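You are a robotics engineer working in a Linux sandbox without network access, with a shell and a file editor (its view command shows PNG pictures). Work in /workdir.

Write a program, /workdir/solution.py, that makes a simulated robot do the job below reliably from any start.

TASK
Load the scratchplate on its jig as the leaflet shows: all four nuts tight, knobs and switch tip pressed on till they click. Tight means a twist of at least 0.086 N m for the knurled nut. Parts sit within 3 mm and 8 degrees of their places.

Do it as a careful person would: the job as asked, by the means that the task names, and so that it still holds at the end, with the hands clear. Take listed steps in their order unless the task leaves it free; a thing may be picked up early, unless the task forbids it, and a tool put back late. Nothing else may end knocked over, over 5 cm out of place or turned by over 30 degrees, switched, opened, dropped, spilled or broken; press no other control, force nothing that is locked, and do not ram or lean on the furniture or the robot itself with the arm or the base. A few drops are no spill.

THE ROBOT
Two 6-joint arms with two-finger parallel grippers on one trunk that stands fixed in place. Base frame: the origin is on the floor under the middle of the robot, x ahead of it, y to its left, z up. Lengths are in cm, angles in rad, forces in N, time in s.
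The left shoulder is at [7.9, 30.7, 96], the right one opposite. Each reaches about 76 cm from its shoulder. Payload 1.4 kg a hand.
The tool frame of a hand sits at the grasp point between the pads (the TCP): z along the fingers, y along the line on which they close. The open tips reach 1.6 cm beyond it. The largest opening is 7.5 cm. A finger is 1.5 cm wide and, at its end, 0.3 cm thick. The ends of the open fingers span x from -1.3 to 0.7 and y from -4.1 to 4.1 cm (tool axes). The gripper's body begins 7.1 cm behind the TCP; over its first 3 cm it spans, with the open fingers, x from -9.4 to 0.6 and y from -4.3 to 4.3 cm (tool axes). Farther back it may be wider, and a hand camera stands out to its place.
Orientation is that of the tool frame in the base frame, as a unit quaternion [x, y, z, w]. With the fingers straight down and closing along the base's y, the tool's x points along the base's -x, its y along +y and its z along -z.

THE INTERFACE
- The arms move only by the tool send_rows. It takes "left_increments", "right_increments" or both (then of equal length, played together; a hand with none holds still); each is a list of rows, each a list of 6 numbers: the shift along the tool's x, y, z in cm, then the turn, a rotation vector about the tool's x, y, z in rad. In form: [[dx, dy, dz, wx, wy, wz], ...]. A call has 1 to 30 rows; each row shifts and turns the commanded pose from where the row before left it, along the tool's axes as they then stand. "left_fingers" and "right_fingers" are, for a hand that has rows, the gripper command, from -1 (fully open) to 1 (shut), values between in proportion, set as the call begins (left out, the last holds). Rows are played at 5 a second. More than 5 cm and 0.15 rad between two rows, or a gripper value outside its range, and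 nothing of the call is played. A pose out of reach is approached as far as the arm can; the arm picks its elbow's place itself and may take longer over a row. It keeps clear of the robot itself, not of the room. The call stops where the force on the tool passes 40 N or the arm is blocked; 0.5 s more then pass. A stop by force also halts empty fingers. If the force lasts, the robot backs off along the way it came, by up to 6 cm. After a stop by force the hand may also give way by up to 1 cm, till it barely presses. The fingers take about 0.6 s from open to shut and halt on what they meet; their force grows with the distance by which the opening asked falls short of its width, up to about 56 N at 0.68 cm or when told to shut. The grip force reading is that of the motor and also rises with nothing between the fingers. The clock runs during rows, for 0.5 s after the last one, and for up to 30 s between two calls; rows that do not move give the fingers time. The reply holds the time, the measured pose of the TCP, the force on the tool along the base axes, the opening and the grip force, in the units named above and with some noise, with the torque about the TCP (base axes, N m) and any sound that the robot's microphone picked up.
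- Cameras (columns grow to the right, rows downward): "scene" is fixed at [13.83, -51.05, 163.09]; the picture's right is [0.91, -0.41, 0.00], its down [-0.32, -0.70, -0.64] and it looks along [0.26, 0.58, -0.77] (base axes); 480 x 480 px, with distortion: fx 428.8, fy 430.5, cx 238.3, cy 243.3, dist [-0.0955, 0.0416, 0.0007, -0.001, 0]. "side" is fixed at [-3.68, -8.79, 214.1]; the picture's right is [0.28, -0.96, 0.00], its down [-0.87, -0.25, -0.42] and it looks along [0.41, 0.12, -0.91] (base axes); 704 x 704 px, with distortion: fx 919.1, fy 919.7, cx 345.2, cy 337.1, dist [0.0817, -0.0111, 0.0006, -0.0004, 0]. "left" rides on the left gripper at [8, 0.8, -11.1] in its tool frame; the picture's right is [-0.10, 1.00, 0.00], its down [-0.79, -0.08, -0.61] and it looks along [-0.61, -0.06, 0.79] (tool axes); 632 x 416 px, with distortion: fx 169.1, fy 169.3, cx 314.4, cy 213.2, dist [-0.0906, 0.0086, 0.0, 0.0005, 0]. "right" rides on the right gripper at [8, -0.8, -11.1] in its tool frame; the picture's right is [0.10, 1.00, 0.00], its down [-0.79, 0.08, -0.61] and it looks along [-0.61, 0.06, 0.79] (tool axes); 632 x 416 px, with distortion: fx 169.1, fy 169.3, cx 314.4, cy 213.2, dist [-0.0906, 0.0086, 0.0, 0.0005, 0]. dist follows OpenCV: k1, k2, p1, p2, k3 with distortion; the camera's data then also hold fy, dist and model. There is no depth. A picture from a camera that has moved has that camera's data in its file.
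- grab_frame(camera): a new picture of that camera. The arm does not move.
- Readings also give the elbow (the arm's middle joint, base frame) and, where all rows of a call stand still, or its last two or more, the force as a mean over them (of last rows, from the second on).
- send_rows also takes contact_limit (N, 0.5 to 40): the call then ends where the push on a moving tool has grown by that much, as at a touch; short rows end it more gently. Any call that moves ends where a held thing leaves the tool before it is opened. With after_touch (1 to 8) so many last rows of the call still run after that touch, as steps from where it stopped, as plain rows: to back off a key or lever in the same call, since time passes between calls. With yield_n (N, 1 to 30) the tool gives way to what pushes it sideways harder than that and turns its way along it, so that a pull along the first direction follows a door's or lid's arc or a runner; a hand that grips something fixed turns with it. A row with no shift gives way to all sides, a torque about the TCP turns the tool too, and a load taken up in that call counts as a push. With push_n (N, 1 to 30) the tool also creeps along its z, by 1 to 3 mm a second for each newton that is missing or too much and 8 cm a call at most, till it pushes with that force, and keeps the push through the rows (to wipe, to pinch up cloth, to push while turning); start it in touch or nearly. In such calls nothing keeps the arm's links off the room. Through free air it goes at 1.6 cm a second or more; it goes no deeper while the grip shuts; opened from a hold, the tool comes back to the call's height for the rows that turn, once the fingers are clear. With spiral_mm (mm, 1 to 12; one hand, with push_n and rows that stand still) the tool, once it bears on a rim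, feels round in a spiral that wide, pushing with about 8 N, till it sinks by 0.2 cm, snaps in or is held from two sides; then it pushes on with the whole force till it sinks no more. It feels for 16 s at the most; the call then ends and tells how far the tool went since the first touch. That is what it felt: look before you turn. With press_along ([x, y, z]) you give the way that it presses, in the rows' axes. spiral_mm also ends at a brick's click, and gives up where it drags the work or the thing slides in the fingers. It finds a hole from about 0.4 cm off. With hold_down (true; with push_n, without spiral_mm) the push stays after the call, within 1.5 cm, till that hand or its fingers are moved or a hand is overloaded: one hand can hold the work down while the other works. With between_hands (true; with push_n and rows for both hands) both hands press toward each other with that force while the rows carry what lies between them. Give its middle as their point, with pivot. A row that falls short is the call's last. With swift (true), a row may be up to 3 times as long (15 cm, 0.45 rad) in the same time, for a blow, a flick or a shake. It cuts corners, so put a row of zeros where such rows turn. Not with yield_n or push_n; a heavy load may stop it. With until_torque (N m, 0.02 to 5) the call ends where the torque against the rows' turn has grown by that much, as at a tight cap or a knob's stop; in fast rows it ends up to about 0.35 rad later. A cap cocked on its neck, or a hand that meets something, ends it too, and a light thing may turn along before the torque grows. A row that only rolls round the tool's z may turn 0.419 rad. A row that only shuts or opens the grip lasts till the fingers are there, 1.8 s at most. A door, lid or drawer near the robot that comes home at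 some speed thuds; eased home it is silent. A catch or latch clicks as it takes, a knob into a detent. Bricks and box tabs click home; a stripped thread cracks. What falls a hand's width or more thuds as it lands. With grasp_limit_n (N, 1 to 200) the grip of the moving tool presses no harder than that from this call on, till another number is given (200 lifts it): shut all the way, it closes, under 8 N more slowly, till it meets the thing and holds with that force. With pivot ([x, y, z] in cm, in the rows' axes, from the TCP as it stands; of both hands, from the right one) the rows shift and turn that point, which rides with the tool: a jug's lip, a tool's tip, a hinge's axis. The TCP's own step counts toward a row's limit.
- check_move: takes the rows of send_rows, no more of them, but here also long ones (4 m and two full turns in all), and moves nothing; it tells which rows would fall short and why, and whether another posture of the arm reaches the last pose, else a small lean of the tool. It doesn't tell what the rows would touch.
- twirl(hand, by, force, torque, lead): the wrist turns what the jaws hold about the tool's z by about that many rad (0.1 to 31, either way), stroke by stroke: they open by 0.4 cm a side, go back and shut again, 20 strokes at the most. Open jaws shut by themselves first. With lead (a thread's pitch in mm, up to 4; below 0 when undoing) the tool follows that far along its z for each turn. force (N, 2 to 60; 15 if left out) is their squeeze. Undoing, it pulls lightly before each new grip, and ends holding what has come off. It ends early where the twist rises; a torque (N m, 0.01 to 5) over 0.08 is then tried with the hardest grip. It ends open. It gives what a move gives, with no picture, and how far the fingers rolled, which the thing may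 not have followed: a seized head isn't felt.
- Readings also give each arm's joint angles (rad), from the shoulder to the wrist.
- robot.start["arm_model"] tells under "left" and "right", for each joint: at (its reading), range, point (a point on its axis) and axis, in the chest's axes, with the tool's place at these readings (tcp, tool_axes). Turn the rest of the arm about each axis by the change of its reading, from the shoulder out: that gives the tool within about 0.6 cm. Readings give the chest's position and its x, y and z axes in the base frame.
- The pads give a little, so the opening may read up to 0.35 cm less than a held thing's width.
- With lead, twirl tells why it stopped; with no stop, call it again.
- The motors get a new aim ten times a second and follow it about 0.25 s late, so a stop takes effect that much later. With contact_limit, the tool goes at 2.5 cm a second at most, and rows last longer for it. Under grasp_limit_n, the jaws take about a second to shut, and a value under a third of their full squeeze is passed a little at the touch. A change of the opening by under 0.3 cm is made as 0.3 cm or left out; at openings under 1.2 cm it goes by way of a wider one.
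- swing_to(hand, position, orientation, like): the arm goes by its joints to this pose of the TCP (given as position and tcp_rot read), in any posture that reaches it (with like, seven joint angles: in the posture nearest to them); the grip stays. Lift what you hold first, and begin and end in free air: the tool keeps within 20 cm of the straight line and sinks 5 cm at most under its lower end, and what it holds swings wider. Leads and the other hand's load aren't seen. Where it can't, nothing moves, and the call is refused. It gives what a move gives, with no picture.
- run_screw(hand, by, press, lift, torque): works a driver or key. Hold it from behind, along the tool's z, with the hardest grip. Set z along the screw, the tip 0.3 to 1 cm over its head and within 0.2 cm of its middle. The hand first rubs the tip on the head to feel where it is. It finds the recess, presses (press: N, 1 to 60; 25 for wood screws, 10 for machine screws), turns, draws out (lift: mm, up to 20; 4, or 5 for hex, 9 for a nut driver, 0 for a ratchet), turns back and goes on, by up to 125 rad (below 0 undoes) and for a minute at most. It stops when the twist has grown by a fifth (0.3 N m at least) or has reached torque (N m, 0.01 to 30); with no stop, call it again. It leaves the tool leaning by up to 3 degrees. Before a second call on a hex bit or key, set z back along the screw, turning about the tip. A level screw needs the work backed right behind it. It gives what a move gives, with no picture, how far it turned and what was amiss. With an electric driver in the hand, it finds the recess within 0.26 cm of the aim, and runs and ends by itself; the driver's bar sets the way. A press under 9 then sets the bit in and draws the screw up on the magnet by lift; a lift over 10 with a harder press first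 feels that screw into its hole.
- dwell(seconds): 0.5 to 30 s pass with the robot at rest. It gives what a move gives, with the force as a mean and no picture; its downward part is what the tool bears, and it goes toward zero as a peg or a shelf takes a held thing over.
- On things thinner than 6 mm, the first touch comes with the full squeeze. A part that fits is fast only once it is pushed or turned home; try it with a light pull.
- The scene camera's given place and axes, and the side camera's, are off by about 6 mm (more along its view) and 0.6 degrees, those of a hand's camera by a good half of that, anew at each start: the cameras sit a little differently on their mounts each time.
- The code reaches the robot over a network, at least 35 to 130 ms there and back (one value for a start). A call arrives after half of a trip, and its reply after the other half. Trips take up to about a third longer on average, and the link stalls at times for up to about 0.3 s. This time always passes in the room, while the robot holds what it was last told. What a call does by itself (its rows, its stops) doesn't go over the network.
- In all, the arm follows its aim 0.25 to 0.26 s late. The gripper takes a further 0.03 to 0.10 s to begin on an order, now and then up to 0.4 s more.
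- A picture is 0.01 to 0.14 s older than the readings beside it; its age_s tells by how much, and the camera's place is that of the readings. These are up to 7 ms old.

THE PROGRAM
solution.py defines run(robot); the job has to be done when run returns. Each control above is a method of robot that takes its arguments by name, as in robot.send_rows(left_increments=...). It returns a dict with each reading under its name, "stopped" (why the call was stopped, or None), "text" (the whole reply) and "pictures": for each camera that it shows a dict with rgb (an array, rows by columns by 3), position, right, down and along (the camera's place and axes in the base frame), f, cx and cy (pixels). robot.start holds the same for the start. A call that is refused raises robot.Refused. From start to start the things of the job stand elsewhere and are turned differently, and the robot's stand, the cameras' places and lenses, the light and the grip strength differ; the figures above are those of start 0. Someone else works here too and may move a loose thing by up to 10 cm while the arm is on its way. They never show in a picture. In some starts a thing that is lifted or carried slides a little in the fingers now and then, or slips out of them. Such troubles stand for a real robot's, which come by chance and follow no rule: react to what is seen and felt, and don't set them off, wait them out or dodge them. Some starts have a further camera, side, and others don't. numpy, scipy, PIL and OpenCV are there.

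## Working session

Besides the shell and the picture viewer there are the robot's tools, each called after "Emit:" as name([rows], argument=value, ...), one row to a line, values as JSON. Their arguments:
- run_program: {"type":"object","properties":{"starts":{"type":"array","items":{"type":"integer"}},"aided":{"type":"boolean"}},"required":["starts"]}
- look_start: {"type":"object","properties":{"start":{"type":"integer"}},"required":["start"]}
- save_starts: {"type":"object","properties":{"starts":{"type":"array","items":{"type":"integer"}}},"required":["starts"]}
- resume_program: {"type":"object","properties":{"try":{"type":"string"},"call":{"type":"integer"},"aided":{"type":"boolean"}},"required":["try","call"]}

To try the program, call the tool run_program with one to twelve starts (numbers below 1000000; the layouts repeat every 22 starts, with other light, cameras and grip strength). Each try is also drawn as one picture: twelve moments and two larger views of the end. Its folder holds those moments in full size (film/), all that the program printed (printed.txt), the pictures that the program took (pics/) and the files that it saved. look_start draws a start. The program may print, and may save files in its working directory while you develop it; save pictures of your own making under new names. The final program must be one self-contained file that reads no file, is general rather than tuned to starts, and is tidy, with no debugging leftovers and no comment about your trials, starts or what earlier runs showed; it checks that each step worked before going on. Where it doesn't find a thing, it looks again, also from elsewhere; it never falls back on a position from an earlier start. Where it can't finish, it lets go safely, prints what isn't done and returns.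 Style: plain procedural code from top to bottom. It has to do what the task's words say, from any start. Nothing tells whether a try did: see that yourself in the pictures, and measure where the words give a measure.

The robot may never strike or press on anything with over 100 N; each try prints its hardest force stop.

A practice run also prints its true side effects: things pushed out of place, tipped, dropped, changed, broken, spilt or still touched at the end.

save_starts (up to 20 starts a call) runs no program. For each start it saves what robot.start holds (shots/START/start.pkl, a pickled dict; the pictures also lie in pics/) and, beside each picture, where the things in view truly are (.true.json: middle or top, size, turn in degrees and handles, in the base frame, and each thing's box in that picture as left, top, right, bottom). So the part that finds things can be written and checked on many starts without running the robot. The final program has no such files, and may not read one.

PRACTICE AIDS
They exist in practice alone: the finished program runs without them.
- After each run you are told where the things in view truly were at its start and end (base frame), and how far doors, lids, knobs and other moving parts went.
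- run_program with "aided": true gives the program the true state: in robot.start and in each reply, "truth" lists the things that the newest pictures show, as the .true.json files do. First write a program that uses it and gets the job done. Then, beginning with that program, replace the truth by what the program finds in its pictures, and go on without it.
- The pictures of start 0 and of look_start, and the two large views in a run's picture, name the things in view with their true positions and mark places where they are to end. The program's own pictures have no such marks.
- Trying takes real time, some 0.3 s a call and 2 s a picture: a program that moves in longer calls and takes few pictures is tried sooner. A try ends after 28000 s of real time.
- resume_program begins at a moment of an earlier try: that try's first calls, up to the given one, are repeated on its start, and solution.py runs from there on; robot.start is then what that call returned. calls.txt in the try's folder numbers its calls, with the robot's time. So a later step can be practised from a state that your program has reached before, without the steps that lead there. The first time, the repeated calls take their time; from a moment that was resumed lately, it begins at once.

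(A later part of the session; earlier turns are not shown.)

```bash
cd /workdir; cat src/c_parts.py
```

```text
# ------------------------------------------------------------------- parts

def prism(outline, bottom, top, sharp=False):
    """An upright convex solid: its bounding planes and points along its edges."""
    rim = edge_points(outline, 0.0, 0.3)
    sides = np.roll(outline, -1, 0) - outline
    normals = np.c_[sides[:, 1], -sides[:, 0]] / np.linalg.norm(sides, axis=1, keepdims=True)
    planes = np.vstack([np.c_[normals, np.zeros(len(normals)), -(normals * outline).sum(1)],
                        [[0, 0, 1, -top], [0, 0, -1, bottom]]])
    return dict(outline=outline, bottom=bottom, top=top, rim=rim, planes=planes, sharp=sharp)


def stadium(length, width):
    return oblong(length, width, width / 2, count=6)


def rod(diameter, bottom, top):
    return prism(disc(diameter, count=max(12, int(diameter * 11))), bottom, top)


def box(length, width, bottom, top, middle=(0, 0)):
    return prism(oblong(length, width, 0, middle), bottom, top, True)


SHAPES = {
    "pickup": [prism(stadium(8.36, 2.42), 0, 0.12), prism(stadium(6.47, 1.26), 0.12, 1.7),
               prism(stadium(6.6, 1.39), 1.7, 1.85)],
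    "cap": [prism(stadium(6.98, 1.84), 0, 1.82)],
    "switch": [box(1.53, 1.76, 0, 2.53), rod(0.87, 2.53, 3.32), rod(0.38, 3.32, 4.93)],
    "pot": [rod(2.38, 0, 1.3), box(0.9, 1.58, 0, 1.1, (-1.44, 0)), rod(0.86, 1.3, 2.23), rod(0.59, 2.23, 3.63),
            *(box(0.38, 0.26, 0.25, 1.11, (-1.71, y)) for y in (-0.5, 0, 0.5))],
    "jack": [box(2.35, 1.85, 0, 2.18), rod(0.91, 2.18, 3.07)],
    "nut": [rod(1.52, 0, 0.38), rod(0.98, 0.37, 0.38)],
    "knob": [rod(1.9, 0, 1.43)],
    "tip": [rod(0.84, 0, 1.55)],
    "strip": [box(19.3, 2.8, 0, 0.3)],
    "peg": [rod(1.2, 0, 2.0)],
}


PLATE_OUTLINE = np.array([
    (6.95, 11.4), (6.4, 11.52), (5.7, 11.45), (5.25, 11.22), (4.45, 10.6), (2.95, 10.2), (1.75, 10.13), (-1.2, 10.13),
    (-2.3, 10.28), (-3.65, 10.68), (-4.5, 11.22), (-5.5, 12.12), (-6.2, 12.48), (-6.7, 12.56), (-7.35, 12.44),
    (-7.76, 12.2), (-8.03, 11.8), (-8.13, 11.2), (-7.72, 8.9), (-7.52, 6.5), (-7.52, -5.05), (-7.33, -7.0),
    (-6.9, -8.85), (-6.55, -9.9), (-5.85, -10.9), (-4.95, -11.58), (-4.0, -11.92), (-3.3, -11.98), (-2.2, -11.82),
    (-1.63, -11.52), (-1.2, -10.9), (-0.48, -8.45), (0.08, -7.24), (0.55, -6.9), (1.45, -6.58), (2.05, -6.48),
    (7.0, -6.37), (7.5, -6.18), (7.88, -5.77), (8.13, -4.5), (8.12, -0.7), (7.78, 9.45), (7.6, 10.75), (7.35, 11.12)])
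PLATE_HOLES = [stadium(7.1, 1.92) + slot for slot in SLOTS] + [disc(1.0, stud, 12) for stud in STUDS]
PLATE_THICKNESS = 0.2
SHAPES["plate"] = np.vstack([edge_points(PLATE_OUTLINE, PLATE_THICKNESS * 0.75, 0.6)]
                            + [edge_points(hole, PLATE_THICKNESS * 0.75, 0.35, -1) for hole in PLATE_HOLES])


PLATE_BODIES = [prism(piece[ConvexHull(piece).vertices], 0, PLATE_THICKNESS)
                for piece in (PLATE_OUTLINE[PLATE_OUTLINE[:, 1] > -7.3], PLATE_OUTLINE[19:33])]
JIG_BODY = prism(JIG_OUTLINE, 0, JIG_TOP)


def moved_planes(planes, pose):
    return planes @ inv(pose)


def hull_planes(points):
    return np.unique(ConvexHull(points).equations.round(5), axis=0)


def behind(points, eye, planes, margin=0.03):
    """Which points a convex solid hides from the eye."""
    start, end = points @ planes[:, :3].T + planes[:, 3] + margin, planes[:, :3] @ eye + planes[:, 3] + margin
    share = start / np.where(abs(start - end) < 1e-9, 1e-9, start - end)
    enter = np.where(start > 0, np.where(end > 0, 2, share), 0).max(1)
    leave = np.where((start <= 0) & (end > 0), share, 1).min(1)
    return enter < leave


def seen_edges(shape, eye):
    """Points, tangents and outward normals of a shape's edges that show from an eye, in its frame."""
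    rows = []
    for solid in shape:
        rim = solid["rim"]
        facing = ((eye - rim[:, 0]) * rim[:, 2]).sum(1) > 0
        for height, way in ((solid["top"], 1), (solid["bottom"], -1)):
            edge = rim[facing | (way * (eye[2] - height) > 0)].copy()
            edge[:, 0, 2] = height
            rows.append(edge)
        front = solid["planes"][:-2] @ np.append(eye, 1) > 0
        count = max(1, int((solid["top"] - solid["bottom"]) / 0.25))
        heights = solid["bottom"] + (np.arange(count) + 1) / (count + 1) * (solid["top"] - solid["bottom"])
        for k in np.flatnonzero((front != np.roll(front, 1)) | (front & solid["sharp"])):
            outward = solid["planes"][k, :3] + solid["planes"][:-2][k - 1, :3]
            rows.append([[[*solid["outline"][k], z], [0, 0, 1], outward] for z in heights])
    rows = np.vstack(rows)
    for solid in shape if len(shape) > 1 else ():
        rows = rows[~behind(rows[:, 0], eye, solid["planes"])]
    return rows


def hand_solids(view):
    """The hand's own solids in a view, as planes in the bench frame."""
    tool = view["pose"] @ inv(view["mount"])
    blocks = [on_finger(block, side, view["opening"]) for block in FINGER_BLOCKS for side in (1, -1)]
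    return [moved_planes(hull_planes(block), tool) for block in blocks + BODY_BLOCKS]


def shown_edges(view, shape, pose, others=()):
    """Edges of a shape at a bench pose that neither the hand nor other solids hide in a view."""
    eye = view["pose"][:3, 3]
    rows = shape if isinstance(shape, np.ndarray) else seen_edges(shape, apply(inv(pose), eye))
    points = apply(pose, rows[:, 0])
    if "solids" not in view:
        view["solids"] = hand_solids(view)
    keep = in_frame(view, pixels(view, points)) & (apply(inv(view["pose"]), points)[:, 2] > 1)
    for planes in view["solids"]:
        keep &= ~behind(points, eye, planes, -0.1)
    for planes in others:
        keep &= ~behind(points, eye, planes)
    return rows[keep]


def contrast(view):
    """The picture with its dark tones spread, and the local direction of its edges."""
    if "tones" not in view:
        view["tones"] = 110 * np.log(view["soft"] + 25)
        across, down = (cv2.Sobel(view["tones"], -1, *order) / 8 for order in ((1, 0), (0, 1)))
        grain = np.dstack([(across ** 2 - down ** 2).mean(2), 2 * (across * down).mean(2), (across ** 2 + down ** 2).mean(2)])
        grain = cv2.GaussianBlur(grain, (0, 0), 0.6)
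        view["grain"] = grain[..., :2] / (grain[..., 2:] + 16)
    return view["tones"], view["grain"]


def edge_agreement(view, spots, normals):
    """From -1 to 1 for each spot: how well an edge of the picture runs across the normal there."""
    grain = sample(contrast(view)[1], spots, cv2.INTER_LINEAR)
    return grain[..., 0] * (normals[:, 0] ** 2 - normals[:, 1] ** 2) + grain[..., 1] * 2 * normals[:, 0] * normals[:, 1]


def search_pose(views, shape, poses, others=()):
    """The best of many poses, all near the middle one, by the edges in the views."""
    middle, total, count = poses[len(poses) // 2], np.zeros(len(poses)), 0
    for view in views:
        rows = shown_edges(view, shape, middle, others)
        if len(rows) > 5:
            into = inv(view["pose"]) @ poses
            normals = edge_normals(view, into[len(poses) // 2], *rows.transpose(1, 0, 2))[1]
            spots = project(view, np.einsum("kij,nj->kni", into[:, :3, :3], rows[:, 0]) + into[:, None, :3, 3])
            total += edge_agreement(view, spots, normals).sum(1)
            count += len(rows)
    return poses[np.argmax(total)], total.max() / (count + 10)


def nearest_edges(view, spots, normals, span):
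    """The strongest change of colour along each normal: how far off it is, and its strength."""
    steps = np.arange(-span - 1, span + 1.01, 0.5)
    along = normals[:, ::-1] * [1, -1]
    line = spots[:, None] + steps[None, :, None] * normals[:, None]
    profile = sum(sample(contrast(view)[0], line + k * along[:, None]) for k in (-0.7, 0.7)) / 2
    change, steps = profile[:, 2:] - profile[:, :-2], steps[1:-1]
    strength = np.sqrt((change ** 2).mean(2))
    peaks = (strength[:, 1:-1] >= strength[:, :-2]) & (strength[:, 1:-1] >= strength[:, 2:])
    best = 1 + np.argmax(peaks * np.minimum(strength[:, 1:-1], 25) * np.exp(-(steps[1:-1] / span) ** 2), 1)
    before, peak, after = (strength[np.arange(len(best)), best + k] for k in (-1, 0, 1))
    offset = steps[best] + 0.5 * np.clip(0.5 * (before - after) / np.minimum(before - 2 * peak + after, -1e-6), -1, 1)
    rise = change[np.arange(len(best)), best].mean(1)
    return offset + PART_BLEED * np.tanh(rise / 20), np.where(peaks.any(1), peak, 0)


PART_BLEED = 0.33


def fit_pose(views, shape, pose, spread, others=(), frame=None, spans=(2.5, 2, 1.5, 1.5)):
    """Refine a shape's pose by its edges. spread: how far it may be off, along and about the frame's axes."""
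    frame = pose if frame is None else frame
    spread, offset = np.maximum(spread, 1e-4), np.zeros(6)

    def placed(six):
        return frame @ to_pose(six) @ inv(frame) @ pose

    for span in spans:
        found = []
        for view in views:
            rows = shown_edges(view, shape, placed(offset), others)
            if len(rows) > 5:
                spots, normals = edge_normals(view, inv(view["pose"]) @ placed(offset), *rows.transpose(1, 0, 2))
                away, strength = nearest_edges(view, spots, normals, span)
                found.append((view, rows[:, 0], spots + away[:, None] * normals, normals, strength))
        if not found:
            return pose, 0.0
        trust = np.concatenate([np.clip((strength - 2.5) / 8, 0, 1) for *_, strength in found])

        def misses(six):
            return np.concatenate([((pixels(view, apply(placed(six), points)) - seen) * normals).sum(1)
                                   for view, points, seen, normals, _ in found])

        for _ in range(2):
            miss, slope = jacobian(misses, offset)
            weight = 2 * trust / (1 + (miss / (span / 3.5)) ** 2)
            offset = offset - np.linalg.solve(slope.T @ (weight[:, None] * slope) + np.diag(spread ** -2),
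                                              slope.T @ (weight * miss) + offset / spread ** 2)
    return placed(offset), float((trust * (abs(miss) < 0.6)).sum() / (len(miss) + 5))


# ------------------------------------------------------------ finding them

def tints(view):
    """Lightness, redness and blueness of each pixel, as logarithms, against the green bench top."""
    if "tints" not in view:
        logs = np.log(view["soft"] + 6)
        values = np.dstack([logs.mean(2), logs[..., 0] - logs[..., 1], logs[..., 2] - logs[..., 1]])
        green = values[(view["hidden"] == 0) & (values[..., 1] + values[..., 2] < -0.2) & (values[..., 1] < -0.02)]
        view["tints"] = values - (np.median(green, 0) if len(green) > 500 else np.array([4.6, -0.15, -0.23])).astype(np.float32)
    return view["tints"]


COLOURS = {
    "green": ((0.0, 0.0, 0.0), (0.6, 0.06, 0.06)),
    "cream": ((0.65, 0.24, 0.02), (0.25, 0.06, 0.07)),
    "black": ((-0.9, 0.22, 0.12), (0.5, 0.07, 0.10)),
    "steel": ((0.3, 0.22, 0.08), (0.45, 0.06, 0.09)),
    "brass": ((-0.1, 0.43, -0.55), (0.5, 0.10, 0.25)),
    "shell": ((-0.4, 0.85, -0.28), (0.5, 0.22, 0.25)),
    "coil": ((-1.0, 0.72, -0.55), (0.5, 0.25, 0.35)),
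    "wood": ((0.25, 0.40, -0.25), (0.45, 0.06, 0.09)),
    "amber": ((0.0, 0.66, -0.75), (0.5, 0.14, 0.3)),
}


def likeness(values, colours):
    """From 0 to 1: how much tints look like the nearest of some colours."""
    return np.max([np.exp(-0.3 * (((values - mean) / spread) ** 2).sum(-1))
                   for mean, spread in np.float32([COLOURS[name] for name in colours.split()])], 0)


# What shows of each kind: colours, height, filled outline, holes in it, weight.
PATCHES = {
    "plate": [("shell", 1.4, PLATE_OUTLINE, PLATE_HOLES, 1.0)],
    "cap": [("cream", 1.8, stadium(7.0, 1.8), [], 1.0)],
    "pickup": [("black coil", 0.3, stadium(8.3, 2.3), [], 0.9), ("steel", 1.9, stadium(6.0, 0.6), [], 0.6)],
    "jack": [("black", 1.9, oblong(2.35, 1.85), [], 0.8), ("steel", 2.8, disc(0.9), [], 0.6)],
    "pot": [("steel", 1.3, disc(2.3), [], 0.8), ("brass", 3.1, disc(0.6), [], 0.5),
            ("brass coil", 1.1, oblong(0.7, 1.5, 0, (-1.55, 0)), [], 0.5)],
    "knob": [("black", 1.3, disc(1.9), [], 1.3)],
    "strip": [("wood brass", 0.3, oblong(19.3, 2.8), [], 1.3)],
    "nut": [("brass", 1.75, disc(1.5), [disc(0.8)], 1.3)],
    "switch": [("steel", 2.55, oblong(1.55, 1.75), [], 0.9), ("steel", 3.2, disc(0.8), [], 0.5)],
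    "tip": [("amber", 0.4, oblong(1.5, 0.7), [], 1.3)],
}
COUNTS = {"plate": 1, "cap": 3, "pickup": 3, "jack": 1, "pot": 2, "knob": 2, "strip": 1, "nut": 4, "switch": 1, "tip": 1}
PERIODS = {"plate": 2 * np.pi, "pot": 2 * np.pi, "tip": 2 * np.pi, "knob": 0.0, "nut": 0.0}
ROUND = ("knob", "nut", "tip")
REST_HEIGHTS = {"plate": 1.2, "nut": 1.32, "tip": 0.42}
CELL = 0.2
LYING = turn(1, np.pi / 2) @ shift(0, 0, -0.78)


def resting(kind, x, y, yaw):
    """Pose of a loose part as it lies about on the bench."""
    return flat(x, y, yaw, REST_HEIGHTS.get(kind, 0.0)) @ (LYING if kind == "tip" else np.eye(4))


def colour_layer(views, colours, height, xs, ys):
    """For a level grid: how much its points look like some colours, in the mean over the views."""
    grid = np.stack([*np.meshgrid(xs, ys, indexing="ij"), np.full((len(xs), len(ys)), height)], -1).astype(np.float32)
    total, weights = 0.0, 2e-5
    for view in views:
        points = apply(inv(view["pose"]), grid)
        spots = project(view, points)
        distance = np.linalg.norm(points, axis=-1)
        valid = (points[..., 2] > 1) & in_frame(view, spots, 2) & (sample(view["hidden"], spots, cv2.INTER_NEAREST) == 0)
        weight = valid * (view["pose"][2, 3] - height) / distance ** 3
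        total, weights = total + weight * sample(likeness(tints(view), colours), spots, cv2.INTER_LINEAR), weights + weight
    return (total / weights).astype(np.float32)


def stencil(outline, holes, yaw):
    """Weights that sum the inside of an outline and subtract a band round it."""
    half = int(np.linalg.norm(outline, axis=1).max() / CELL) + 5
    fine = np.zeros((8 * half + 4,) * 2, np.uint8)
    for shape, value in [(outline, 255)] + [(hole, 0) for hole in holes]:
        spots = (shape @ turn(2, yaw)[:2, :2].T / CELL + half) * 4 + 1.5
        cv2.fillPoly(fine, [np.round(spots[:, ::-1] * 16).astype(np.int32)], value, shift=4)
    band = cv2.dilate(fine, cv2.getStructuringElement(cv2.MORPH_ELLIPSE, (29, 29))) - cv2.dilate(fine, np.ones((5, 5)))
    inside, band = (cv2.resize(mask.astype(np.float32), None, fx=0.25, fy=0.25, interpolation=cv2.INTER_AREA)
                    for mask in (fine, band))
    return inside / inside.sum() - band / band.sum()


def candidates(views, kind, region, count):
    """The places in a region (x from, x to, y from, y to) whose colours look most like a kind."""
    large = kind in ("plate", "strip")
    margin = 14 if large else 5
    xs, ys = (np.arange(low - margin, high + margin, CELL) for low, high in (region[:2], region[2:]))
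    layers = [colour_layer(views, colours, height, xs, ys) for colours, height, *_ in PATCHES[kind]]
    yaws = np.arange(0, PERIODS.get(kind, np.pi) + 1e-3, rad(3 if large else 10))
    best, best_yaw = np.full(layers[0].shape, -9.0), np.zeros(layers[0].shape)
    for yaw in yaws:
        scores = sum(weight * cv2.filter2D(layer, -1, stencil(outline, holes, yaw))
                     for layer, (_, _, outline, holes, weight) in zip(layers, PATCHES[kind]))
        best_yaw[scores > best] = yaw
        best = np.maximum(best, scores)
    edge = int(margin / CELL)
    best[:edge], best[-edge:], best[:, :edge], best[:, -edge:] = -9, -9, -9, -9
    found = []
    for _ in range(count):
        i, j = np.unravel_index(np.argmax(best), best.shape)
        found.append((float(best[i, j]), xs[i], ys[j], best_yaw[i, j]))
        best[max(0, i - 7):i + 8, max(0, j - 7):j + 8] = -9
    return found


def corners(solid):
    return np.vstack([np.c_[solid["outline"], np.full(len(solid["outline"]), z)] for z in (solid["bottom"], solid["top"])])


def bodies(kind):
    return PLATE_BODIES if kind == "plate" else SHAPES[kind]


def points_of(kind, pose):
    return apply(pose, np.vstack([corners(solid) for solid in bodies(kind)]))


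def grounded(kind, pose, height=0.0):
    """The pose moved up or down till its lowest point is at a height."""
    return shift(0, 0, height - points_of(kind, pose)[:, 2].min()) @ pose


def upright(part):
    return part["pose"][2, 2] > 0.8


def solids(parts, but=None):
    """The parts' convex solids as planes in the bench frame."""
    return [moved_planes(solid["planes"], part["pose"]) for part in parts if part is not but
            for solid in bodies(part["kind"])]


def carry(hand, tool):
    """Move the held part along with the tool."""
    part = state[hand]["held"]
    if part:
        part["pose"] = tool @ part["grip"]


def nearest_views(views, pose, count):
    """The views that show a place best."""
    def worth(view):
        point = apply(inv(view["pose"]), pose[:3, 3] + [0, 0, 1])
        spot = project(view, point)[None]
        clear = point[2] > 1 and in_frame(view, spot, 10)[0] and not sample(view["hidden"], spot, cv2.INTER_NEAREST)[0]
        return clear * view["pose"][2, 3] / norm(point) ** 3
    return [view for view in sorted(views, key=worth, reverse=True)[:count] if worth(view) > 0]


def nudges(pose, reach_by, count, yaws=(0.0,)):
    """Poses on a level grid round one, turned about the upright; the given one is in the middle."""
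    steps = np.linspace(-reach_by, reach_by, count)
    x, y, yaw = (grid.ravel() for grid in np.meshgrid(steps, steps, yaws, indexing="ij"))
    return flat(pose[0, 3] + x, pose[1, 3] + y, yaw) @ shift(-pose[0, 3], -pose[1, 3]) @ pose


def colour_match(views, kind, pose):
    """From 0 to 1: how well the views show a kind's colours at a pose."""
    base = pose @ inv(resting(kind, 0, 0, 0))
    matches, weights = [], []
    for colours, height, outline, holes, weight in PATCHES[kind]:
        middle = outline.mean(0)
        inner = middle + (edge_points(outline, height, 0.4)[:, 0, :2] - middle) * (0.85 if holes else 0.6)
        points = apply(base, np.c_[inner, np.full(len(inner), height)])
        values = []
        for view in views:
            spots = pixels(view, points)
            clear = in_frame(view, spots) & (sample(view["hidden"], spots, cv2.INTER_NEAREST) == 0)
            values += list(likeness(sample(tints(view), spots, cv2.INTER_LINEAR), colours)[clear])
        matches.append(np.mean(values) if values else 0.0)
        weights.append(weight)
    return float(np.average(matches, weights=weights))


LEVEL = np.array([0.2, 0.2, 0.0, 0.0, 0.0, 0.06])


def amber_blot(view, point):
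    """The tip's blot near a point: the eye, the ray to its middle, and its long axis. None if there is none."""
    eye = view["pose"][:3, 3]
    across = np.linalg.svd((point - eye)[None])[2][1:]
    grid = np.stack(np.meshgrid(*[np.arange(-2.6, 2.6, 0.05)] * 2), -1)
    _, redness, blueness = np.moveaxis(sample(tints(view), pixels(view, point + grid @ across), cv2.INTER_LINEAR), -1, 0)
    count, labels = cv2.connectedComponents(((redness > 0.36) & (blueness < -0.42)).astype(np.uint8))
    blots = [blot for blot in (grid[labels == k] for k in range(1, count)) if 220 < len(blot) < 950]
    if not blots:
        return None
    blot = min(blots, key=lambda blot: norm(blot.mean(0)))
    ray, (spreads, axes) = point + blot.mean(0) @ across - eye, np.linalg.eigh(np.cov(blot.T))
    return eye, ray / norm(ray), axes[:, 1] @ across * (1 - spreads[0] / spreads[1])


def fit_tip(views, pose):
    """The tip's pose near a guess, standing or lying, and how far its blots are from that in the worst view."""
    middle = apply(pose, (0, 0, 0.78))
    blots = [amber_blot(view, middle) for view in views]
    if any(blot is None for blot in blots):
        return pose, np.inf
    eyes, rays, axes = (np.array(column) for column in zip(*blots))
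    across, normals = np.eye(3) - rays[:, :, None] * rays[:, None], np.cross(rays, axes)
    way = np.linalg.eigh(normals[:, :2].T @ normals[:, :2])[1][:, 0]
    way = way * np.copysign(1, way @ pose[:2, 2])
    fits = []
    for height, stance in ((0.78, turn(1, np.pi * (pose[2, 2] < -0.8)) @ shift(0, 0, -0.78)), (0.42, LYING)):
        z = support(middle) + height
        x, y = np.linalg.solve(across.sum(0)[:2, :2], np.einsum("nij,nj->i", across, eyes - [0, 0, z])[:2])
        found = flat(x, y, np.arctan2(way[1], way[0]), z) @ stance
        misses = np.linalg.norm(np.einsum("nij,nj->ni", across, eyes - [x, y, z]), axis=1)
        fits.append((found, float(np.hypot(misses, 0.7 * normals @ found[:3, 2]).max())))
    return min(fits, key=lambda fit: fit[1])


def end_darkness(view, pose):
    """How much darker than its side the tip's end toward the camera is, and which end that is (1 is the top)."""
    end = np.sign(apply(inv(pose), view["pose"][:3, 3])[2] - 0.78)
    face = [(x, y, 0.78 + 0.72 * end) for x in (-0.1, 0, 0.1) for y in (-0.1, 0, 0.1)]
    side = [(-0.3, y, z) for y in (-0.1, 0.1) for z in (0.5, 0.8, 1.1)]
    face, side = (sample(view["soft"], pixels(view, apply(pose, points)))[:, 0].mean() + 6 for points in (face, side))
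    return float(np.log(side / face)), end


def pin_down(views, kind, pose, reach_by=0.4, others=(), any_yaw=False):
    """Best pose of a resting part near a guess, and how well its edges and its colours fit."""
    period = PERIODS.get(kind, np.pi)
    yaws = np.linspace(-0.12, 0.12, 7) * (0.4 if kind in ("plate", "strip") else 1) if period else (0.0,)
    about = shift(pose[:3, 3])
    fits = []
    for yaw in np.arange(0, period - 0.01, np.pi if kind == "tip" else np.pi / 12) if any_yaw and period else (0.0,):
        guess = about @ turn(2, yaw) @ inv(about) @ pose
        found, edges = search_pose(views, SHAPES[kind], nudges(guess, reach_by, 2 * int(reach_by / 0.1) + 1, yaws), others)
        fits.append((edges + 0.6 * colour_match(views, kind, found), edges, found))
    _, edges, found = max(fits, key=lambda fit: fit[0])
    if kind == "pot":
        found, edges = max((search_pose(views, SHAPES[kind], nudges(found @ turn(2, yaw), 0.12, 5), others)
                            for yaw in np.linspace(-0.28, 0.28, 15)), key=lambda fit: fit[1])
    found, _ = fit_pose(views, SHAPES[kind], found, LEVEL * [1, 1, 1, 1, 1, period > 0], others, shift(found[:3, 3]))
    return found, edges, colour_match(views, kind, found)


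def fit_plate(views, pose, pivot):
    """The plate's pose near a guess, from which it may have slid and tipped about a frame, and how well its edges fit."""
    shape, others = SHAPES["plate"], solids([part for part in state["parts"] if part["kind"] != "plate"])

    def refined(guess):
        for spans in ((4, 3), (2, 1.5, 1.5)):
            guess, fit = fit_pose(views, shape, guess, np.array([0.3, 0.3, 0.4, 0.05, 0.05, 0.03]), others, None, spans)
        return guess, fit

    best = refined(pose)
    if best[1] < 0.55:
        x, y, z = (grid.ravel() for grid in np.meshgrid(np.linspace(-1.4, 1.4, 15), (-0.2, 0, 0.2), np.linspace(-1.4, 1.4, 15)))
        guesses = [search_pose(views, shape, pivot @ shift(x, y, z) @ turn(1, pitch) @ turn(0, roll) @ inv(pivot) @ pose, others)
                   for pitch in np.linspace(-0.54, 0.54, 37) for roll in ((-0.05, 0, 0.05) if abs(pitch) < 0.25 else (0,))]
        fits = [refined(guess) for guess, _ in sorted(guesses, key=lambda guess: -guess[1])[:6]]
        best = max(fits + [best], key=lambda fit: fit[1])
    return best


def overlap(kind, pose, part):
    """Whether a kind at a pose would stand where another part is."""
    points = apply(inv(part["pose"]) @ pose, [corners(solid).mean(0) for solid in bodies(kind)])
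    return any((points @ solid["planes"][:-2, :3].T + solid["planes"][:-2, 3]).max(1).min() < 0.3
               for solid in bodies(part["kind"]))


def along_strip(views, strip):
    """The places on the strip whose edges look most like a nut."""
    found = []
    for x in np.arange(-9.0, 9.1, 0.6):
        guess = resting("nut", *apply(strip["pose"], [x, 0, 0])[:2], 0.0)
        pose, edges = search_pose(nearest_views(views, guess, 5), SHAPES["nut"], nudges(guess, 0.3, 7))
        found.append((edges, pose[0, 3], pose[1, 3], 0.0))
    return sorted(found, reverse=True)


def identify(views, kind, known, region):
    """Likely loose parts of a kind that are not among the known ones, with their scores, the best first."""
    strips = [part for part in known if part["kind"] == "strip"]
    if kind == "nut":
        guesses = sum((along_strip(views, strip) for strip in strips), [])
        known = [part for part in known if part["kind"] != "strip"]
    else:
        guesses = candidates(views, kind, region, COUNTS[kind] + 5)
    found = []
    for score, x, y, yaw in guesses:
        pose = resting(kind, x, y, yaw)
        if score > 0.15 and not any(overlap(kind, pose, part) for part in known + [one for _, one in found]):
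            near = nearest_views(views, pose, 5)
            pose, edges, match = pin_down(near, kind, pose, 0.4, [JIG_BODY["planes"]], kind in ("pot", "jack", "switch", "tip"))
            found.append((score + edges + match, dict(kind=kind, pose=pose, placed=False, views=[], marks=(score, edges, match))))
    return sorted(found, key=lambda one: -one[0])
```

```bash
cd /workdir; cat src/d_plan.py
```

```text
# ---------------------------------------------------------------- the room

POSTS = [(6.8, 10.4), (7.0, -5.6), (-6.2, 10.4)]
POST_TOP = 3.6
MAP_CELL = 0.1
MAP_X, MAP_Y = np.arange(-45, 30, MAP_CELL), np.arange(-70, 40, MAP_CELL)
MARGINS = (0.1, 0.25, 0.5)

# The robot's own beam and its left pedestal as boxes. Balls round the wrist and round the hand: their middles, and
# the radii that they need toward the robot and toward the wall.
ROBOT_BOXES = np.array([[(-6, -42.6, 78.7), (15.1, 42.6, 85)], [(-6, 24.4, 80), (9.6, 35.6, 98.5)]])
WRIST_BALLS = [((0, 0, 0), 4.3, 3.3), ((4.5, 0, 0), 4.3, 3.5), ((0, 0, 7.4), 4.3, 4.0)]
HAND_BALLS = [((8.5, 0, -11.5), 3.3, 2.1)] + [((x, side * y, z), *radii) for side in (1, -1) for x, y, z, *radii in (
    (0, 4, -8.5, 3.7, 1.5), (-8.5, 4, -8.5, 3.7, 1.5), (0, 3.5, 0.5, 2.7, -np.inf), (-3, 4.5, -4, 2.85, -np.inf))]


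def cells(points):
    return (np.clip((points[..., 0] - MAP_X[0]) / MAP_CELL + 0.5, 0, len(MAP_X) - 1).astype(int),
            np.clip((points[..., 1] - MAP_Y[0]) / MAP_CELL + 0.5, 0, len(MAP_Y) - 1).astype(int))


def round_kernel(radius):
    return cv2.getStructuringElement(cv2.MORPH_ELLIPSE, (2 * int(round(radius / MAP_CELL)) + 1,) * 2)


def paint(parts):
    """A map of the heights of the jig and of some parts."""
    blocks = [(JIG_TOP, JIG_OUTLINE)] + [(POST_TOP, disc(1.2, post)) for post in POSTS]
    for part in parts:
        for solid in bodies(part["kind"]):
            points = apply(part["pose"], corners(solid))
            blocks.append((points[:, 2].max(), points[:, :2]))
    heights = np.zeros((len(MAP_X), len(MAP_Y)), np.float32)
    for height, outline in sorted(blocks, key=lambda block: block[0]):
        spots = np.round((outline - [MAP_X[0], MAP_Y[0]])[:, ::-1] / MAP_CELL * 16).astype(np.int32)
        cv2.fillConvexPoly(heights, cv2.convexHull(spots), float(height), shift=4)
    return heights


def support(point):
    """The height of the level top under a point."""
    return float(paint([part for part in state["parts"] if part["kind"] in ("plate", "strip")])[cells(np.asarray(point))])


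def map_room(views):
    """Find the bare bench top, the wall at its side, and what else stands on it."""
    layers = [colour_layer([view], "green", 0.0, MAP_X[::4], MAP_Y[::4]) for view in views]
    green = cv2.resize(np.sort(layers, 0)[-2], (len(MAP_Y), len(MAP_X))) > 0.45
    near = (MAP_X > -22) & (MAP_X < 5)
    state["wall"] = MAP_Y[green[near].mean(0) > 0.4].max(initial=14.0) + 0.3
    front = MAP_X[green[:, (MAP_Y > -40) & (MAP_Y < 14)].mean(1) > 0.5].min(initial=-10.0)
    known = cv2.dilate(paint(state["parts"]), round_kernel(1.5)) + cv2.dilate(paint([]), round_kernel(4.0)) > 0
    other = (~green & ~known & (MAP_X > front + 1.5)[:, None] & (MAP_Y < state["wall"] - 1.5)).astype(np.uint8)
    thin, bulky = (cv2.morphologyEx(other, cv2.MORPH_OPEN, round_kernel(radius)) for radius in (0.4, 1.5))
    state["stand"] = paint([part for part in state["parts"] if part["kind"] == "plate"]) > paint([])
    state["ground"] = np.minimum(2.5 * MAP_CELL * cv2.distanceTransform(bulky, cv2.DIST_L2, 3)
                                 + np.float32(0.7) * thin, 14)
    state["ground"][:, MAP_Y > state["wall"]] = 99
    loose = [part for part in state["parts"] if part["kind"] not in ("plate", "strip")]
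    state["bare"] = green | (cv2.dilate(paint(loose) - paint([]), round_kernel(1.0)) > 0) & (state["ground"] == 0)


def height_maps(but=None):
    """Heights of everything but one part, widened by each of the margins."""
    heights = np.maximum(state["ground"], paint([part for part in state["parts"] if part is not but]))
    return [cv2.dilate(heights, round_kernel(margin)) for margin in MARGINS]


def finger_probes(levels, spacing):
    rows = []
    for z in levels:
        back, thick = (np.interp(-z, (-1.6, 1.16, 4.84, 7), values)
                       for values in ((-0.5, -2.9, -6.3, -7.5), (0.28, 0.76, 2.3, 2.6)))
        rows += [(0.63, 0, z), (0.63, thick / 2, z), (back, 0, z)]
        rows += [(0.63 + share * (back - 0.63), thick + share * (0.28 - thick), z)
                 for share in np.linspace(0, 1, int((0.63 - back) / spacing) + 2)]
    return np.array(rows)


TIP_PROBES = finger_probes((1.6, 1.3, 1.0, 0.6, 0.2, -0.3, -0.8, -1.4), 0.3)
ROOT_PROBES = finger_probes(np.arange(-2.0, -7.0, -0.8), 0.9)
BODY_PROBES = np.array([(x, y, z) for x in np.linspace(0.7, -9.4, 7) for y in np.linspace(-4.6, 4.6, 7) for z in (-7, -10.2)]
                       + [(x, y, z) for x, z in ((3, -10.5), (5, -10.8), (7, -11.2), (9.0, -10.3), (10.5, -12.2)) for y in (-2.1, 0, 2.1)])


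def clearance(poses, opening, maps, extra=np.zeros((0, 3))):
    """How many of the margins the hand, and extra points in its frame, keep at each pose."""
    def clear(points, layers, gap):
        spots = np.einsum("kij,nj->kni", poses[:, :3, :3], points) + poses[:, None, :3, 3]
        index = cells(spots)
        return sum((spots[..., 2] > layer[index] + gap).all(1).astype(int) for layer in layers)

    tips, roots = (np.vstack([on_finger(probes, side, opening) for side in (1, -1)]) for probes in (TIP_PROBES, ROOT_PROBES))
    return (clear(np.vstack([tips, extra]), maps, 0.02) * clear(roots, maps[2:], 0.2)
            * clear(BODY_PROBES, maps[2:], 0.4))


def arm_room(hand, poses):
    """The arm's slack at bench poses; negative also where it would meet the wall or the robot, or was blocked lately."""
    reads = read_pose(hand, poses)
    joints = inverse(hand, reads)[0]
    link = shift(apply(reads, WRIST)) @ turn(2, joints[:, 0]) @ turn(1, joints[:, 1:4].sum(1) - np.pi)
    room, bench = slack(hand, reads), inv(state["bench"] @ to_pose(state[hand]["errors"][:6]))
    for frames, balls in ((link, WRIST_BALLS), (reads, HAND_BALLS)):
        for point, to_robot, to_wall in balls:
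            middle = apply(frames, point)
            mirrored = middle * [1, SIDE[hand], 1]
            gaps = [np.linalg.norm(mirrored - np.clip(mirrored, *block), axis=1) - to_robot for block in ROBOT_BOXES]
            room = np.minimum(room, 0.15 * np.min(gaps + [state["wall"] - apply(bench, middle)[:, 1] - to_wall], 0))
    for posture in state[hand]["barred"]:
        room = np.minimum(room, np.linalg.norm(joints - posture, axis=1) - 0.08)
    return room


def raised(pose, by):
    return shift(0, 0, by) @ pose


def merit(hand, poses, opening, maps):
    """How good tool poses are to come down to; minus infinity where they are not possible."""
    scores = np.full(len(poses), -np.inf)
    room = arm_room(hand, poses)
    good = np.flatnonzero(room > 0.08)
    if len(good):
        room = np.minimum(room[good], arm_room(hand, raised(poses[good], 6)) + 0.05)
        margins = clearance(poses[good], opening, maps) * (room > 0.08)
        scores[good] = np.array([-np.inf, -2.0, -0.7, 0.0])[margins] + 5 * (np.minimum(room, 0.4) - 0.4)
    return scores


# ------------------------------------------------------------------ travel

PARKING = {"left": (28, 30, 95), "right": (28, -38, 95)}


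def outward(hand, point):
    """The heading from an arm's shoulder to a bench point."""
    way = np.asarray(point)[:2] - apply(inv(state["bench"]), [6, 30 * SIDE[hand], 96])[:2]
    return np.arctan2(way[1], way[0])


def easiest(hand, corner, heading=None):
    """The pose at a place that the arm takes most easily."""
    leans = np.arange(-0.5, 0.9, 0.1)
    poses = hand_pose(corner, outward(hand, corner) if heading is None else heading, leans)
    return poses[np.argmax(np.minimum(arm_room(hand, poses), 0.45) - 0.1 * abs(leans - 0.15))]


def held_probes(hand):
    part = state[hand]["held"]
    if part is None:
        return np.zeros((0, 3))
    return apply(part["grip"], np.vstack([edge_points(solid["outline"], height, 0.5)[:, 0] for solid in bodies(part["kind"])
                                          for height in (solid["bottom"], solid["top"])]))


def by_joints(hand, start, end):
    """Bench poses between two, with all joints turning evenly."""
    first, last = inverse(hand, read_pose(hand, np.array([start, end])))[0]
    count = int(max(norm(corner_of(end) - corner_of(start)) / 2.6, norm(last - first) / 0.12)) + 2
    return list(true_pose(hand, forward(hand, np.linspace(first, last, count + 1)[1:-1])))


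def crossings(hand, up, over):
    """Ways from one pose to another, as lists of poses between them, the plainest first."""
    yield []
    yield by_joints(hand, up, over)
    middle = (corner_of(up) + corner_of(over)) / 2
    for nearer, higher in ((0, 0), (0, 4), (8, 4), (16, 8)):
        via = easiest(hand, middle + apply(turn(2, outward(hand, middle)), (-nearer, 0, higher)))
        yield by_joints(hand, up, via) + [via] + by_joints(hand, via, over)


def travel(hand, goal, opening=None, settled=True):
    """Go straight up, across at a safe height and straight down to a pose."""
    arm = state[hand]
    start, maps, extra = arm["aim"], height_maps(arm["held"]), held_probes(hand)
    a, b = corner_of(start), corner_of(goal)
    width = max(reading(hand, "gripper_width"), opening or 0)
    floor = min(0.03, arm_room(hand, np.array([start, goal])).min() - 0.03)
    for below, margins in ((0.7, 3), (0.3, 1)):
        for height in (0, 4, 5.5, 7, 8.5, 10, 12, 15, 19):
            up, over = raised(start, max(0, height - a[2])), raised(goal, max(0, height - b[2]))
            ends = np.array([up, over])
            if arm_room(hand, ends).min() < floor or clearance(raised(ends, -below), width, maps, extra).min() < margins:
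                continue
            for via in crossings(hand, up, over):
                corners_on_way = [up] + via + [over]
                path = np.array(sum((between(p, q, 0.7) for p, q in zip(corners_on_way, corners_on_way[1:])), []))
                if arm_room(hand, path).min() > floor and clearance(raised(path, -below), width, maps, extra).min() >= margins:
                    poses = [up, up] * int(height > a[2]) + via + [over] + [over, goal] * int(height > b[2])
                    arm["parked"] = False
                    if settle(hand, *poses, within=0.15, opening=opening) if settled else move(hand, *poses, opening=opening):
                        return
                    raise barring(hand, goal, "the arm was stopped on its way")
    raise barring(hand, goal, "there is no free way")


def barring(hand, goal, why):
    """Keep the planning away from a pose that the arm did not get to; returns the exception that says so."""
    state[hand]["barred"].append(inverse(hand, read_pose(hand, goal))[0])
    return Blocked(why)


def back_off():
    """After an arm was blocked, move it a little: up if it is low, else to where it has most room."""
    for hand in SIDE:
        if not state[hand]["parked"]:
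            here = where(hand)
            ways = np.array([(0, 0, 3)] if corner_of(here)[2] < 7 else
                            [(x, y, z) for x in (-2, 0, 2) for y in (-2, 0, 2) for z in (0, 2)])
            way = state["bench"][:3, :3] @ ways[np.argmax(arm_room(hand, shift(ways) @ here))]
            play(hand, [shift(way * share) @ state[hand]["command"] for share in (0.3, 0.7, 1, 1)])
            state[hand]["aim"] = where(hand)


def park(hand):
    """Put an arm up and out of the other one's way."""
    if not state[hand]["parked"]:
        goal = true_pose(hand, hand_pose(PARKING[hand], 0, 0))
        halfway = (corner_of(state[hand]["aim"]) + corner_of(goal)) / 2
        if corner_of(state[hand]["aim"])[2] < 14:
            travel(hand, easiest(hand, [*halfway[:2], 15.0]), settled=False)
        move(hand, goal, step=4)
        state[hand]["parked"] = True


# ------------------------------------------------------------------- grips

PAD = np.array([(0.62, 0, 1.6), (-0.49, 0, 1.57), (-1.3, 0, 0.64), (-1.3, 0, -1.16), (0.64, 0, -1.16)])
ALONG, ACROSS, ANY_WAY = (0, np.pi), (-np.pi / 2, np.pi / 2), np.arange(24) * np.pi / 12

LEANS = (*np.arange(-0.6, 0.65, 0.1), *np.arange(0.7, 1.01, 0.05))
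HANDY = (-18, -5)
OFF_MIDDLE = (0, -1.2, 1.2, -2.0, 2.0, -2.6, 2.6)

# Where each kind may be held: the place (x, y), the lowest point of the fingers, the height of the contact,
# the width, the headings, and how much worse it is than the best grip.
GRIPS = {
    "pickup": [(x, 0, 0.65, 1.55, 1.39, ALONG, 0.5 * abs(x)) for x in OFF_MIDDLE] + [(0, 0, 0.65, 1.55, 6.6, ACROSS, 1.5)],
    "cap": [(x, 0, 0.6, 1.3, 1.84, ALONG, 0.5 * abs(x)) for x in OFF_MIDDLE] + [(0, 0, 0.6, 1.3, 6.98, ACROSS, 2.0)],
    "switch": [(0, 0, 1.75, 2.25, 1.76, ALONG, 0), (0, 0, 1.75, 2.25, 1.53, ACROSS, 0), (0, 0, 2.62, 3.0, 0.87, ANY_WAY, 1.2)],
    "jack": [(0, 0, 1.4, 1.9, 1.85, ALONG, 0), (0, 0, 1.4, 1.9, 2.35, ACROSS, 0), (0, 0, 2.28, 2.7, 0.91, ANY_WAY, 1.2)],
    "pot": [(0, 0, 0.55, 1.0, 2.38, np.add.outer(ALONG, (-0.2, 0, 0.2)).ravel(), 0),
            (0, 0, 1.42, 1.9, 0.86, ANY_WAY, 0.5)],
    "plate": [(0.4, 4.8, -0.3, 0.1, 3.68, (0,), 0.3), (0.4, -0.8, -0.3, 0.1, 3.68, (0,), 0)],
    "nut": [(0, 0, -0.2, 0.2, 1.52, ANY_WAY, 0), (0, 0, 0.04, 0.25, 1.52, ANY_WAY, 0.6)],
    "knob": [(0, 0, 0.35, 0.8, 1.9, ANY_WAY, 0)],
    "tip": [(0, 0, 0.5, 0.9, 0.84, ANY_WAY, 0)],
}


def pad_pose(lean, floor, contact):
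    """Tool pose, heading along x, whose pads end at a floor and have their middle on the z axis at the contact."""
    pose = hand_pose((0, 0, 0), 0, lean)
    outline = apply(pose, PAD)
    pose, outline = raised(pose, floor - outline[:, 2].min()), outline + [0, 0, floor - outline[:, 2].min()]
    crossings = [p[0] + (q[0] - p[0]) * (contact - p[2]) / (q[2] - p[2])
                 for p, q in zip(outline, np.roll(outline, -1, 0)) if (p[2] - contact) * (q[2] - contact) < 0]
    lowest = outline[outline[:, 2] < floor + (contact - floor) / 3, 0].mean()
    return shift(-(0.7 * np.mean(crossings) + 0.3 * lowest), 0, 0) @ pose


def grips(kind, tight):
    """Ways to hold a kind: tool poses in its frame, widths and merits. tight adds poorer ones for narrow places."""
    offsets = [(0, 0)] + [(-0.33, 0), (0.3, 0), (0, 0.35), (-0.33, 0.35)] * tight
    rows = [(flat(x, y, heading) @ shift(forth, 0, up) @ pad_pose(lean, floor, contact), width,
             -worse - 0.8 * abs(lean - 0.15) - 2 * (abs(forth) + up))
            for x, y, floor, contact, width, headings, worse in GRIPS[kind] for forth, up in offsets if up < contact - floor
            for lean in LEANS for heading in headings]
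    return [np.array(column) for column in zip(*rows)]


def merits(hand, poses, openings, maps):
    scores = np.zeros(len(poses))
    for opening in np.unique(openings):
        scores[openings == opening] = merit(hand, poses[openings == opening], min(opening, FULL_OPENING), maps)
    return scores


def approaches(hand, pose, ways, maps, slants=()):
    """For each way to hold a part at a pose: the merit, the tool's pose and its opening when it comes down.

    The hand may also come at one of some slants, rolled and turned; the part then rights itself between the pads."""
    tools, widths = pose @ ways[0], ways[1]
    options = [(0.0, tools, widths + 1.1), (-0.8, tools, widths + 0.6)]
    options += [(np.where(widths < 3, -2.0, -np.inf), tools @ shift(0, aside, 0), widths + 1.2) for aside in (-0.48, 0.48)]
    pads = shift(apply(tools, (0, 0, 1.3))) @ turn(2, np.arctan2(tools[:, 1, 1], tools[:, 0, 1]) - np.pi / 2)
    may_sink = np.clip(corner_of(tools)[:, 2] - pose[2, 3] - 0.05, 0, 0.4)
    for bank, skew in slants:
        for gap, worse in ((1.2, 0.8), (0.8, 2.0)):
            openings = widths + gap + 2 * abs(skew)
            lifts = shift(0, 0, np.maximum(openings / 2 * np.sin(abs(bank)) - may_sink, 0))
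            options.append((np.where(widths < 3, -worse - 3 * abs(bank) - 4 * abs(skew), -np.inf),
                            lifts @ pads @ turn(2, skew) @ turn(0, bank) @ inv(pads) @ tools, openings))
    scores = np.array([bonus + merits(hand, poses, openings, maps) for bonus, poses, openings in options])
    best = np.argmax(scores, 0), np.arange(len(tools))
    poses, openings = (np.array([option[k] for option in options])[best] for k in (1, 2))
    return scores[best], inv(pose) @ poses, openings


def slants_for(kind, tight):
    """The rolls and turns of the hand that a kind puts up with."""
    long = kind in ("pickup", "cap")
    banks = (-0.4, -0.22, 0, 0.22, 0.4) * long or (-0.52, -0.38, -0.22, 0.22, 0.38, 0.52) * (tight and kind not in ("plate", "nut"))
    return [(bank, skew) for bank in banks for skew in ((-0.4, -0.2, 0, 0.2, 0.4) if long and tight else (0,)) if bank or skew]


def twins(kind, pose):
    """The poses in which a kind looks the same."""
    return pose @ turn(2, np.arange(0, 2 * np.pi - 0.01, np.pi / 12 if kind in ROUND else PERIODS.get(kind, np.pi)))


def best_move(hand, start, targets, ways, maps):
    """The best way from some approaches to one of some targets; its merit is minus infinity if there is none."""
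    scores, tools, openings = start
    usable = np.flatnonzero(np.isfinite(scores))
    best = dict(merit=-np.inf)
    for target in targets if len(usable) else ():
        total = (scores + ways[2])[usable] + merits(hand, target @ ways[0][usable], ways[1][usable] + 0.6, maps)
        if total.max() > best["merit"]:
            k = usable[np.argmax(total)]
            best = dict(merit=total.max(), hand=hand, approach=tools[k], opening=min(openings[k], FULL_OPENING),
                        grip=ways[0][k], width=ways[1][k], target=target)
    return best


def free_places(kind, stance, maps, count=10):
    """Poses in which a kind, standing as it does about the origin, fits on the bare bench: a group for each handy spot."""
    room = cv2.distanceTransform((state["bare"] & (maps[0] == 0)).astype(np.uint8), cv2.DIST_L2, 3) * MAP_CELL
    points = points_of(kind, stance)[:, :2]
    outline = edge_points(points[ConvexHull(points).vertices], 0, 0.6)[:, 0]
    spots = np.stack(np.meshgrid(np.arange(-27, 6.0), np.arange(-46, 18.0), indexing="ij"), -1).reshape(-1, 2)
    spots, yaws = spots[room[cells(spots)] > 0.8], np.arange(12) * np.pi / 6
    gaps = np.array([room[cells(spots[:, None] + apply(turn(2, yaw), outline)[:, :2])].min(1) for yaw in yaws]).T
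    costs = np.linalg.norm(spots - HANDY, axis=1) - 5 * np.minimum(gaps, 2.0).mean(1)
    chosen = []
    for k in np.argsort(costs):
        if len(chosen) < count and gaps[k].max() > 0.5 and all(norm(spots[k] - spots[other]) > 5.5 for other in chosen):
            chosen.append(k)
    return [flat(*spots[k], yaws[gaps[k] > 0.5]) @ stance for k in chosen]


def stops(part, maps):
    """Groups of poses in which a part can be set down on its way, the likeliest group first."""
    kind = part["kind"]
    if kind == "plate":
        x, y = part["pose"][:2, 3]
        ways = [(dx, dy) for dx in np.arange(0, -10, -1.0) for dy in (0, 1, 2)]
        return [[resting(kind, x + dx, y + dy, yaw) for yaw in (0, -0.15, -0.3)]
                for dx, dy in sorted(ways, key=lambda way: way[0] ** 2 + 5 * way[1] ** 2)]
    period = 0.1 if kind in ROUND else PERIODS.get(kind, np.pi)
    return [group[(yaw_of(group) + 0.01) % (2 * np.pi) < period] for group in free_places(kind, np.eye(4), maps)]


def plan_move(part, target, tight=False):
    """The next move that brings a part to a target: straight there, or to a place where it can be taken anew."""
    kind, maps = part["kind"], height_maps(part)
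    ways, targets = grips(kind, tight), twins(kind, target)
    starts = {hand: approaches(hand, part["pose"], ways, maps, slants_for(kind, tight)) for hand in SIDE}
    plan = dict(best_move("left", starts["left"], targets, ways, maps), final=True)
    for group in stops(part, maps) if plan["merit"] < -2.5 else ():
        for stop in group:
            firsts = [best_move(hand, starts[hand], twins(kind, stop), ways, maps) for hand in SIDE]
            first = max(firsts, key=lambda option: option["merit"] - 0.3 * (option.get("hand") == "right"))
            if first["merit"] - 1.0 > plan["merit"]:
                onward = max(best_move("left", approaches("left", stop, ways, maps), targets, ways, maps)["merit"], -9)
                total = min(first["merit"], onward) + 0.3 * max(first["merit"], onward) - 1.0
                if total > plan["merit"]:
                    plan = dict(first, merit=total, final=False, onward=onward)
        if plan.get("onward", -9) > -1.6 and plan["merit"] > -8.0:
            break
    if plan["merit"] < -5 and not tight:
        return plan_move(part, target, True)
    if not np.isfinite(plan["merit"]):
        raise Trouble("no way was found to take the " + kind)
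    return plan


def plan_righting(part):
    """The next move for a fallen part: nearly a quarter turn toward upright, or to a place where there is room for that."""
    kind, pose, maps = part["kind"], part["pose"], height_maps(part)
    body = corners(max(bodies(kind), key=lambda solid: ConvexHull(corners(solid)).volume))
    middle, top = apply(pose, body.mean(0)), pose[:3, 2] if pose[2, 2] > -0.8 else pose[:3, 1]
    lying = grounded(kind, turn(2, -np.arctan2(top[1], top[0])) @ shift(-middle) @ pose)
    standing = grounded(kind, turn(1, -1.3) @ lying, 0.05)
    contact, (length, width, _) = apply(lying, body.mean(0))[2], np.ptp(apply(lying, body), axis=0)
    rows = [(inv(lying) @ flat(x, 0, heading) @ pad_pose(lean, max(0.06, contact - 0.55), contact), size,
             -2 * x - 0.5 * abs(lean - 0.15) - 4 * max(0, -0.45 - lean) - (headings is ACROSS))
            for headings, size, places in ((ALONG, width, (0, 0.2, 0.4)), (ACROSS, length, (0,))) if size < 7
            for x in places for heading in headings for lean in np.arange(-0.65, 0.9, 0.05)]
    ways = [np.array(column) for column in zip(*rows)]
    turning = [ways[0], ways[1], np.where(ways[1] == width, ways[2], -np.inf)]

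    def best(starts, targets, ways):
        return max((best_move(hand, starts[hand], targets, ways, maps) for hand in SIDE),
                   key=lambda option: option["merit"] - 0.7 * (option.get("hand") == "right"))

    groups, rising = free_places(kind, lying, maps, 6), inv(lying) @ standing
    starts = {hand: approaches(hand, pose, ways, maps) for hand in SIDE}
    plan = best(starts, [stop @ rising for group in groups for stop in group], turning)
    starts = {hand: approaches(hand, pose, ways, maps, [(0, -0.3), (0, 0.3)]) for hand in SIDE}
    for group in groups:
        for stop in group if plan["merit"] < -3.5 else ():
            first = best(starts, [stop], ways)
            if first["merit"] - 1.5 > plan["merit"]:
                onward = best({hand: approaches(hand, stop, ways, maps) for hand in SIDE}, group @ rising, turning)
                if min(first["merit"], onward["merit"]) - 1.5 > plan["merit"]:
                    plan = dict(first, merit=min(first["merit"], onward["merit"]) - 1.5)
    if not np.isfinite(plan["merit"]):
        raise Trouble("no way was found to stand the %s up" % kind)
    return dict(plan, final=False)
```

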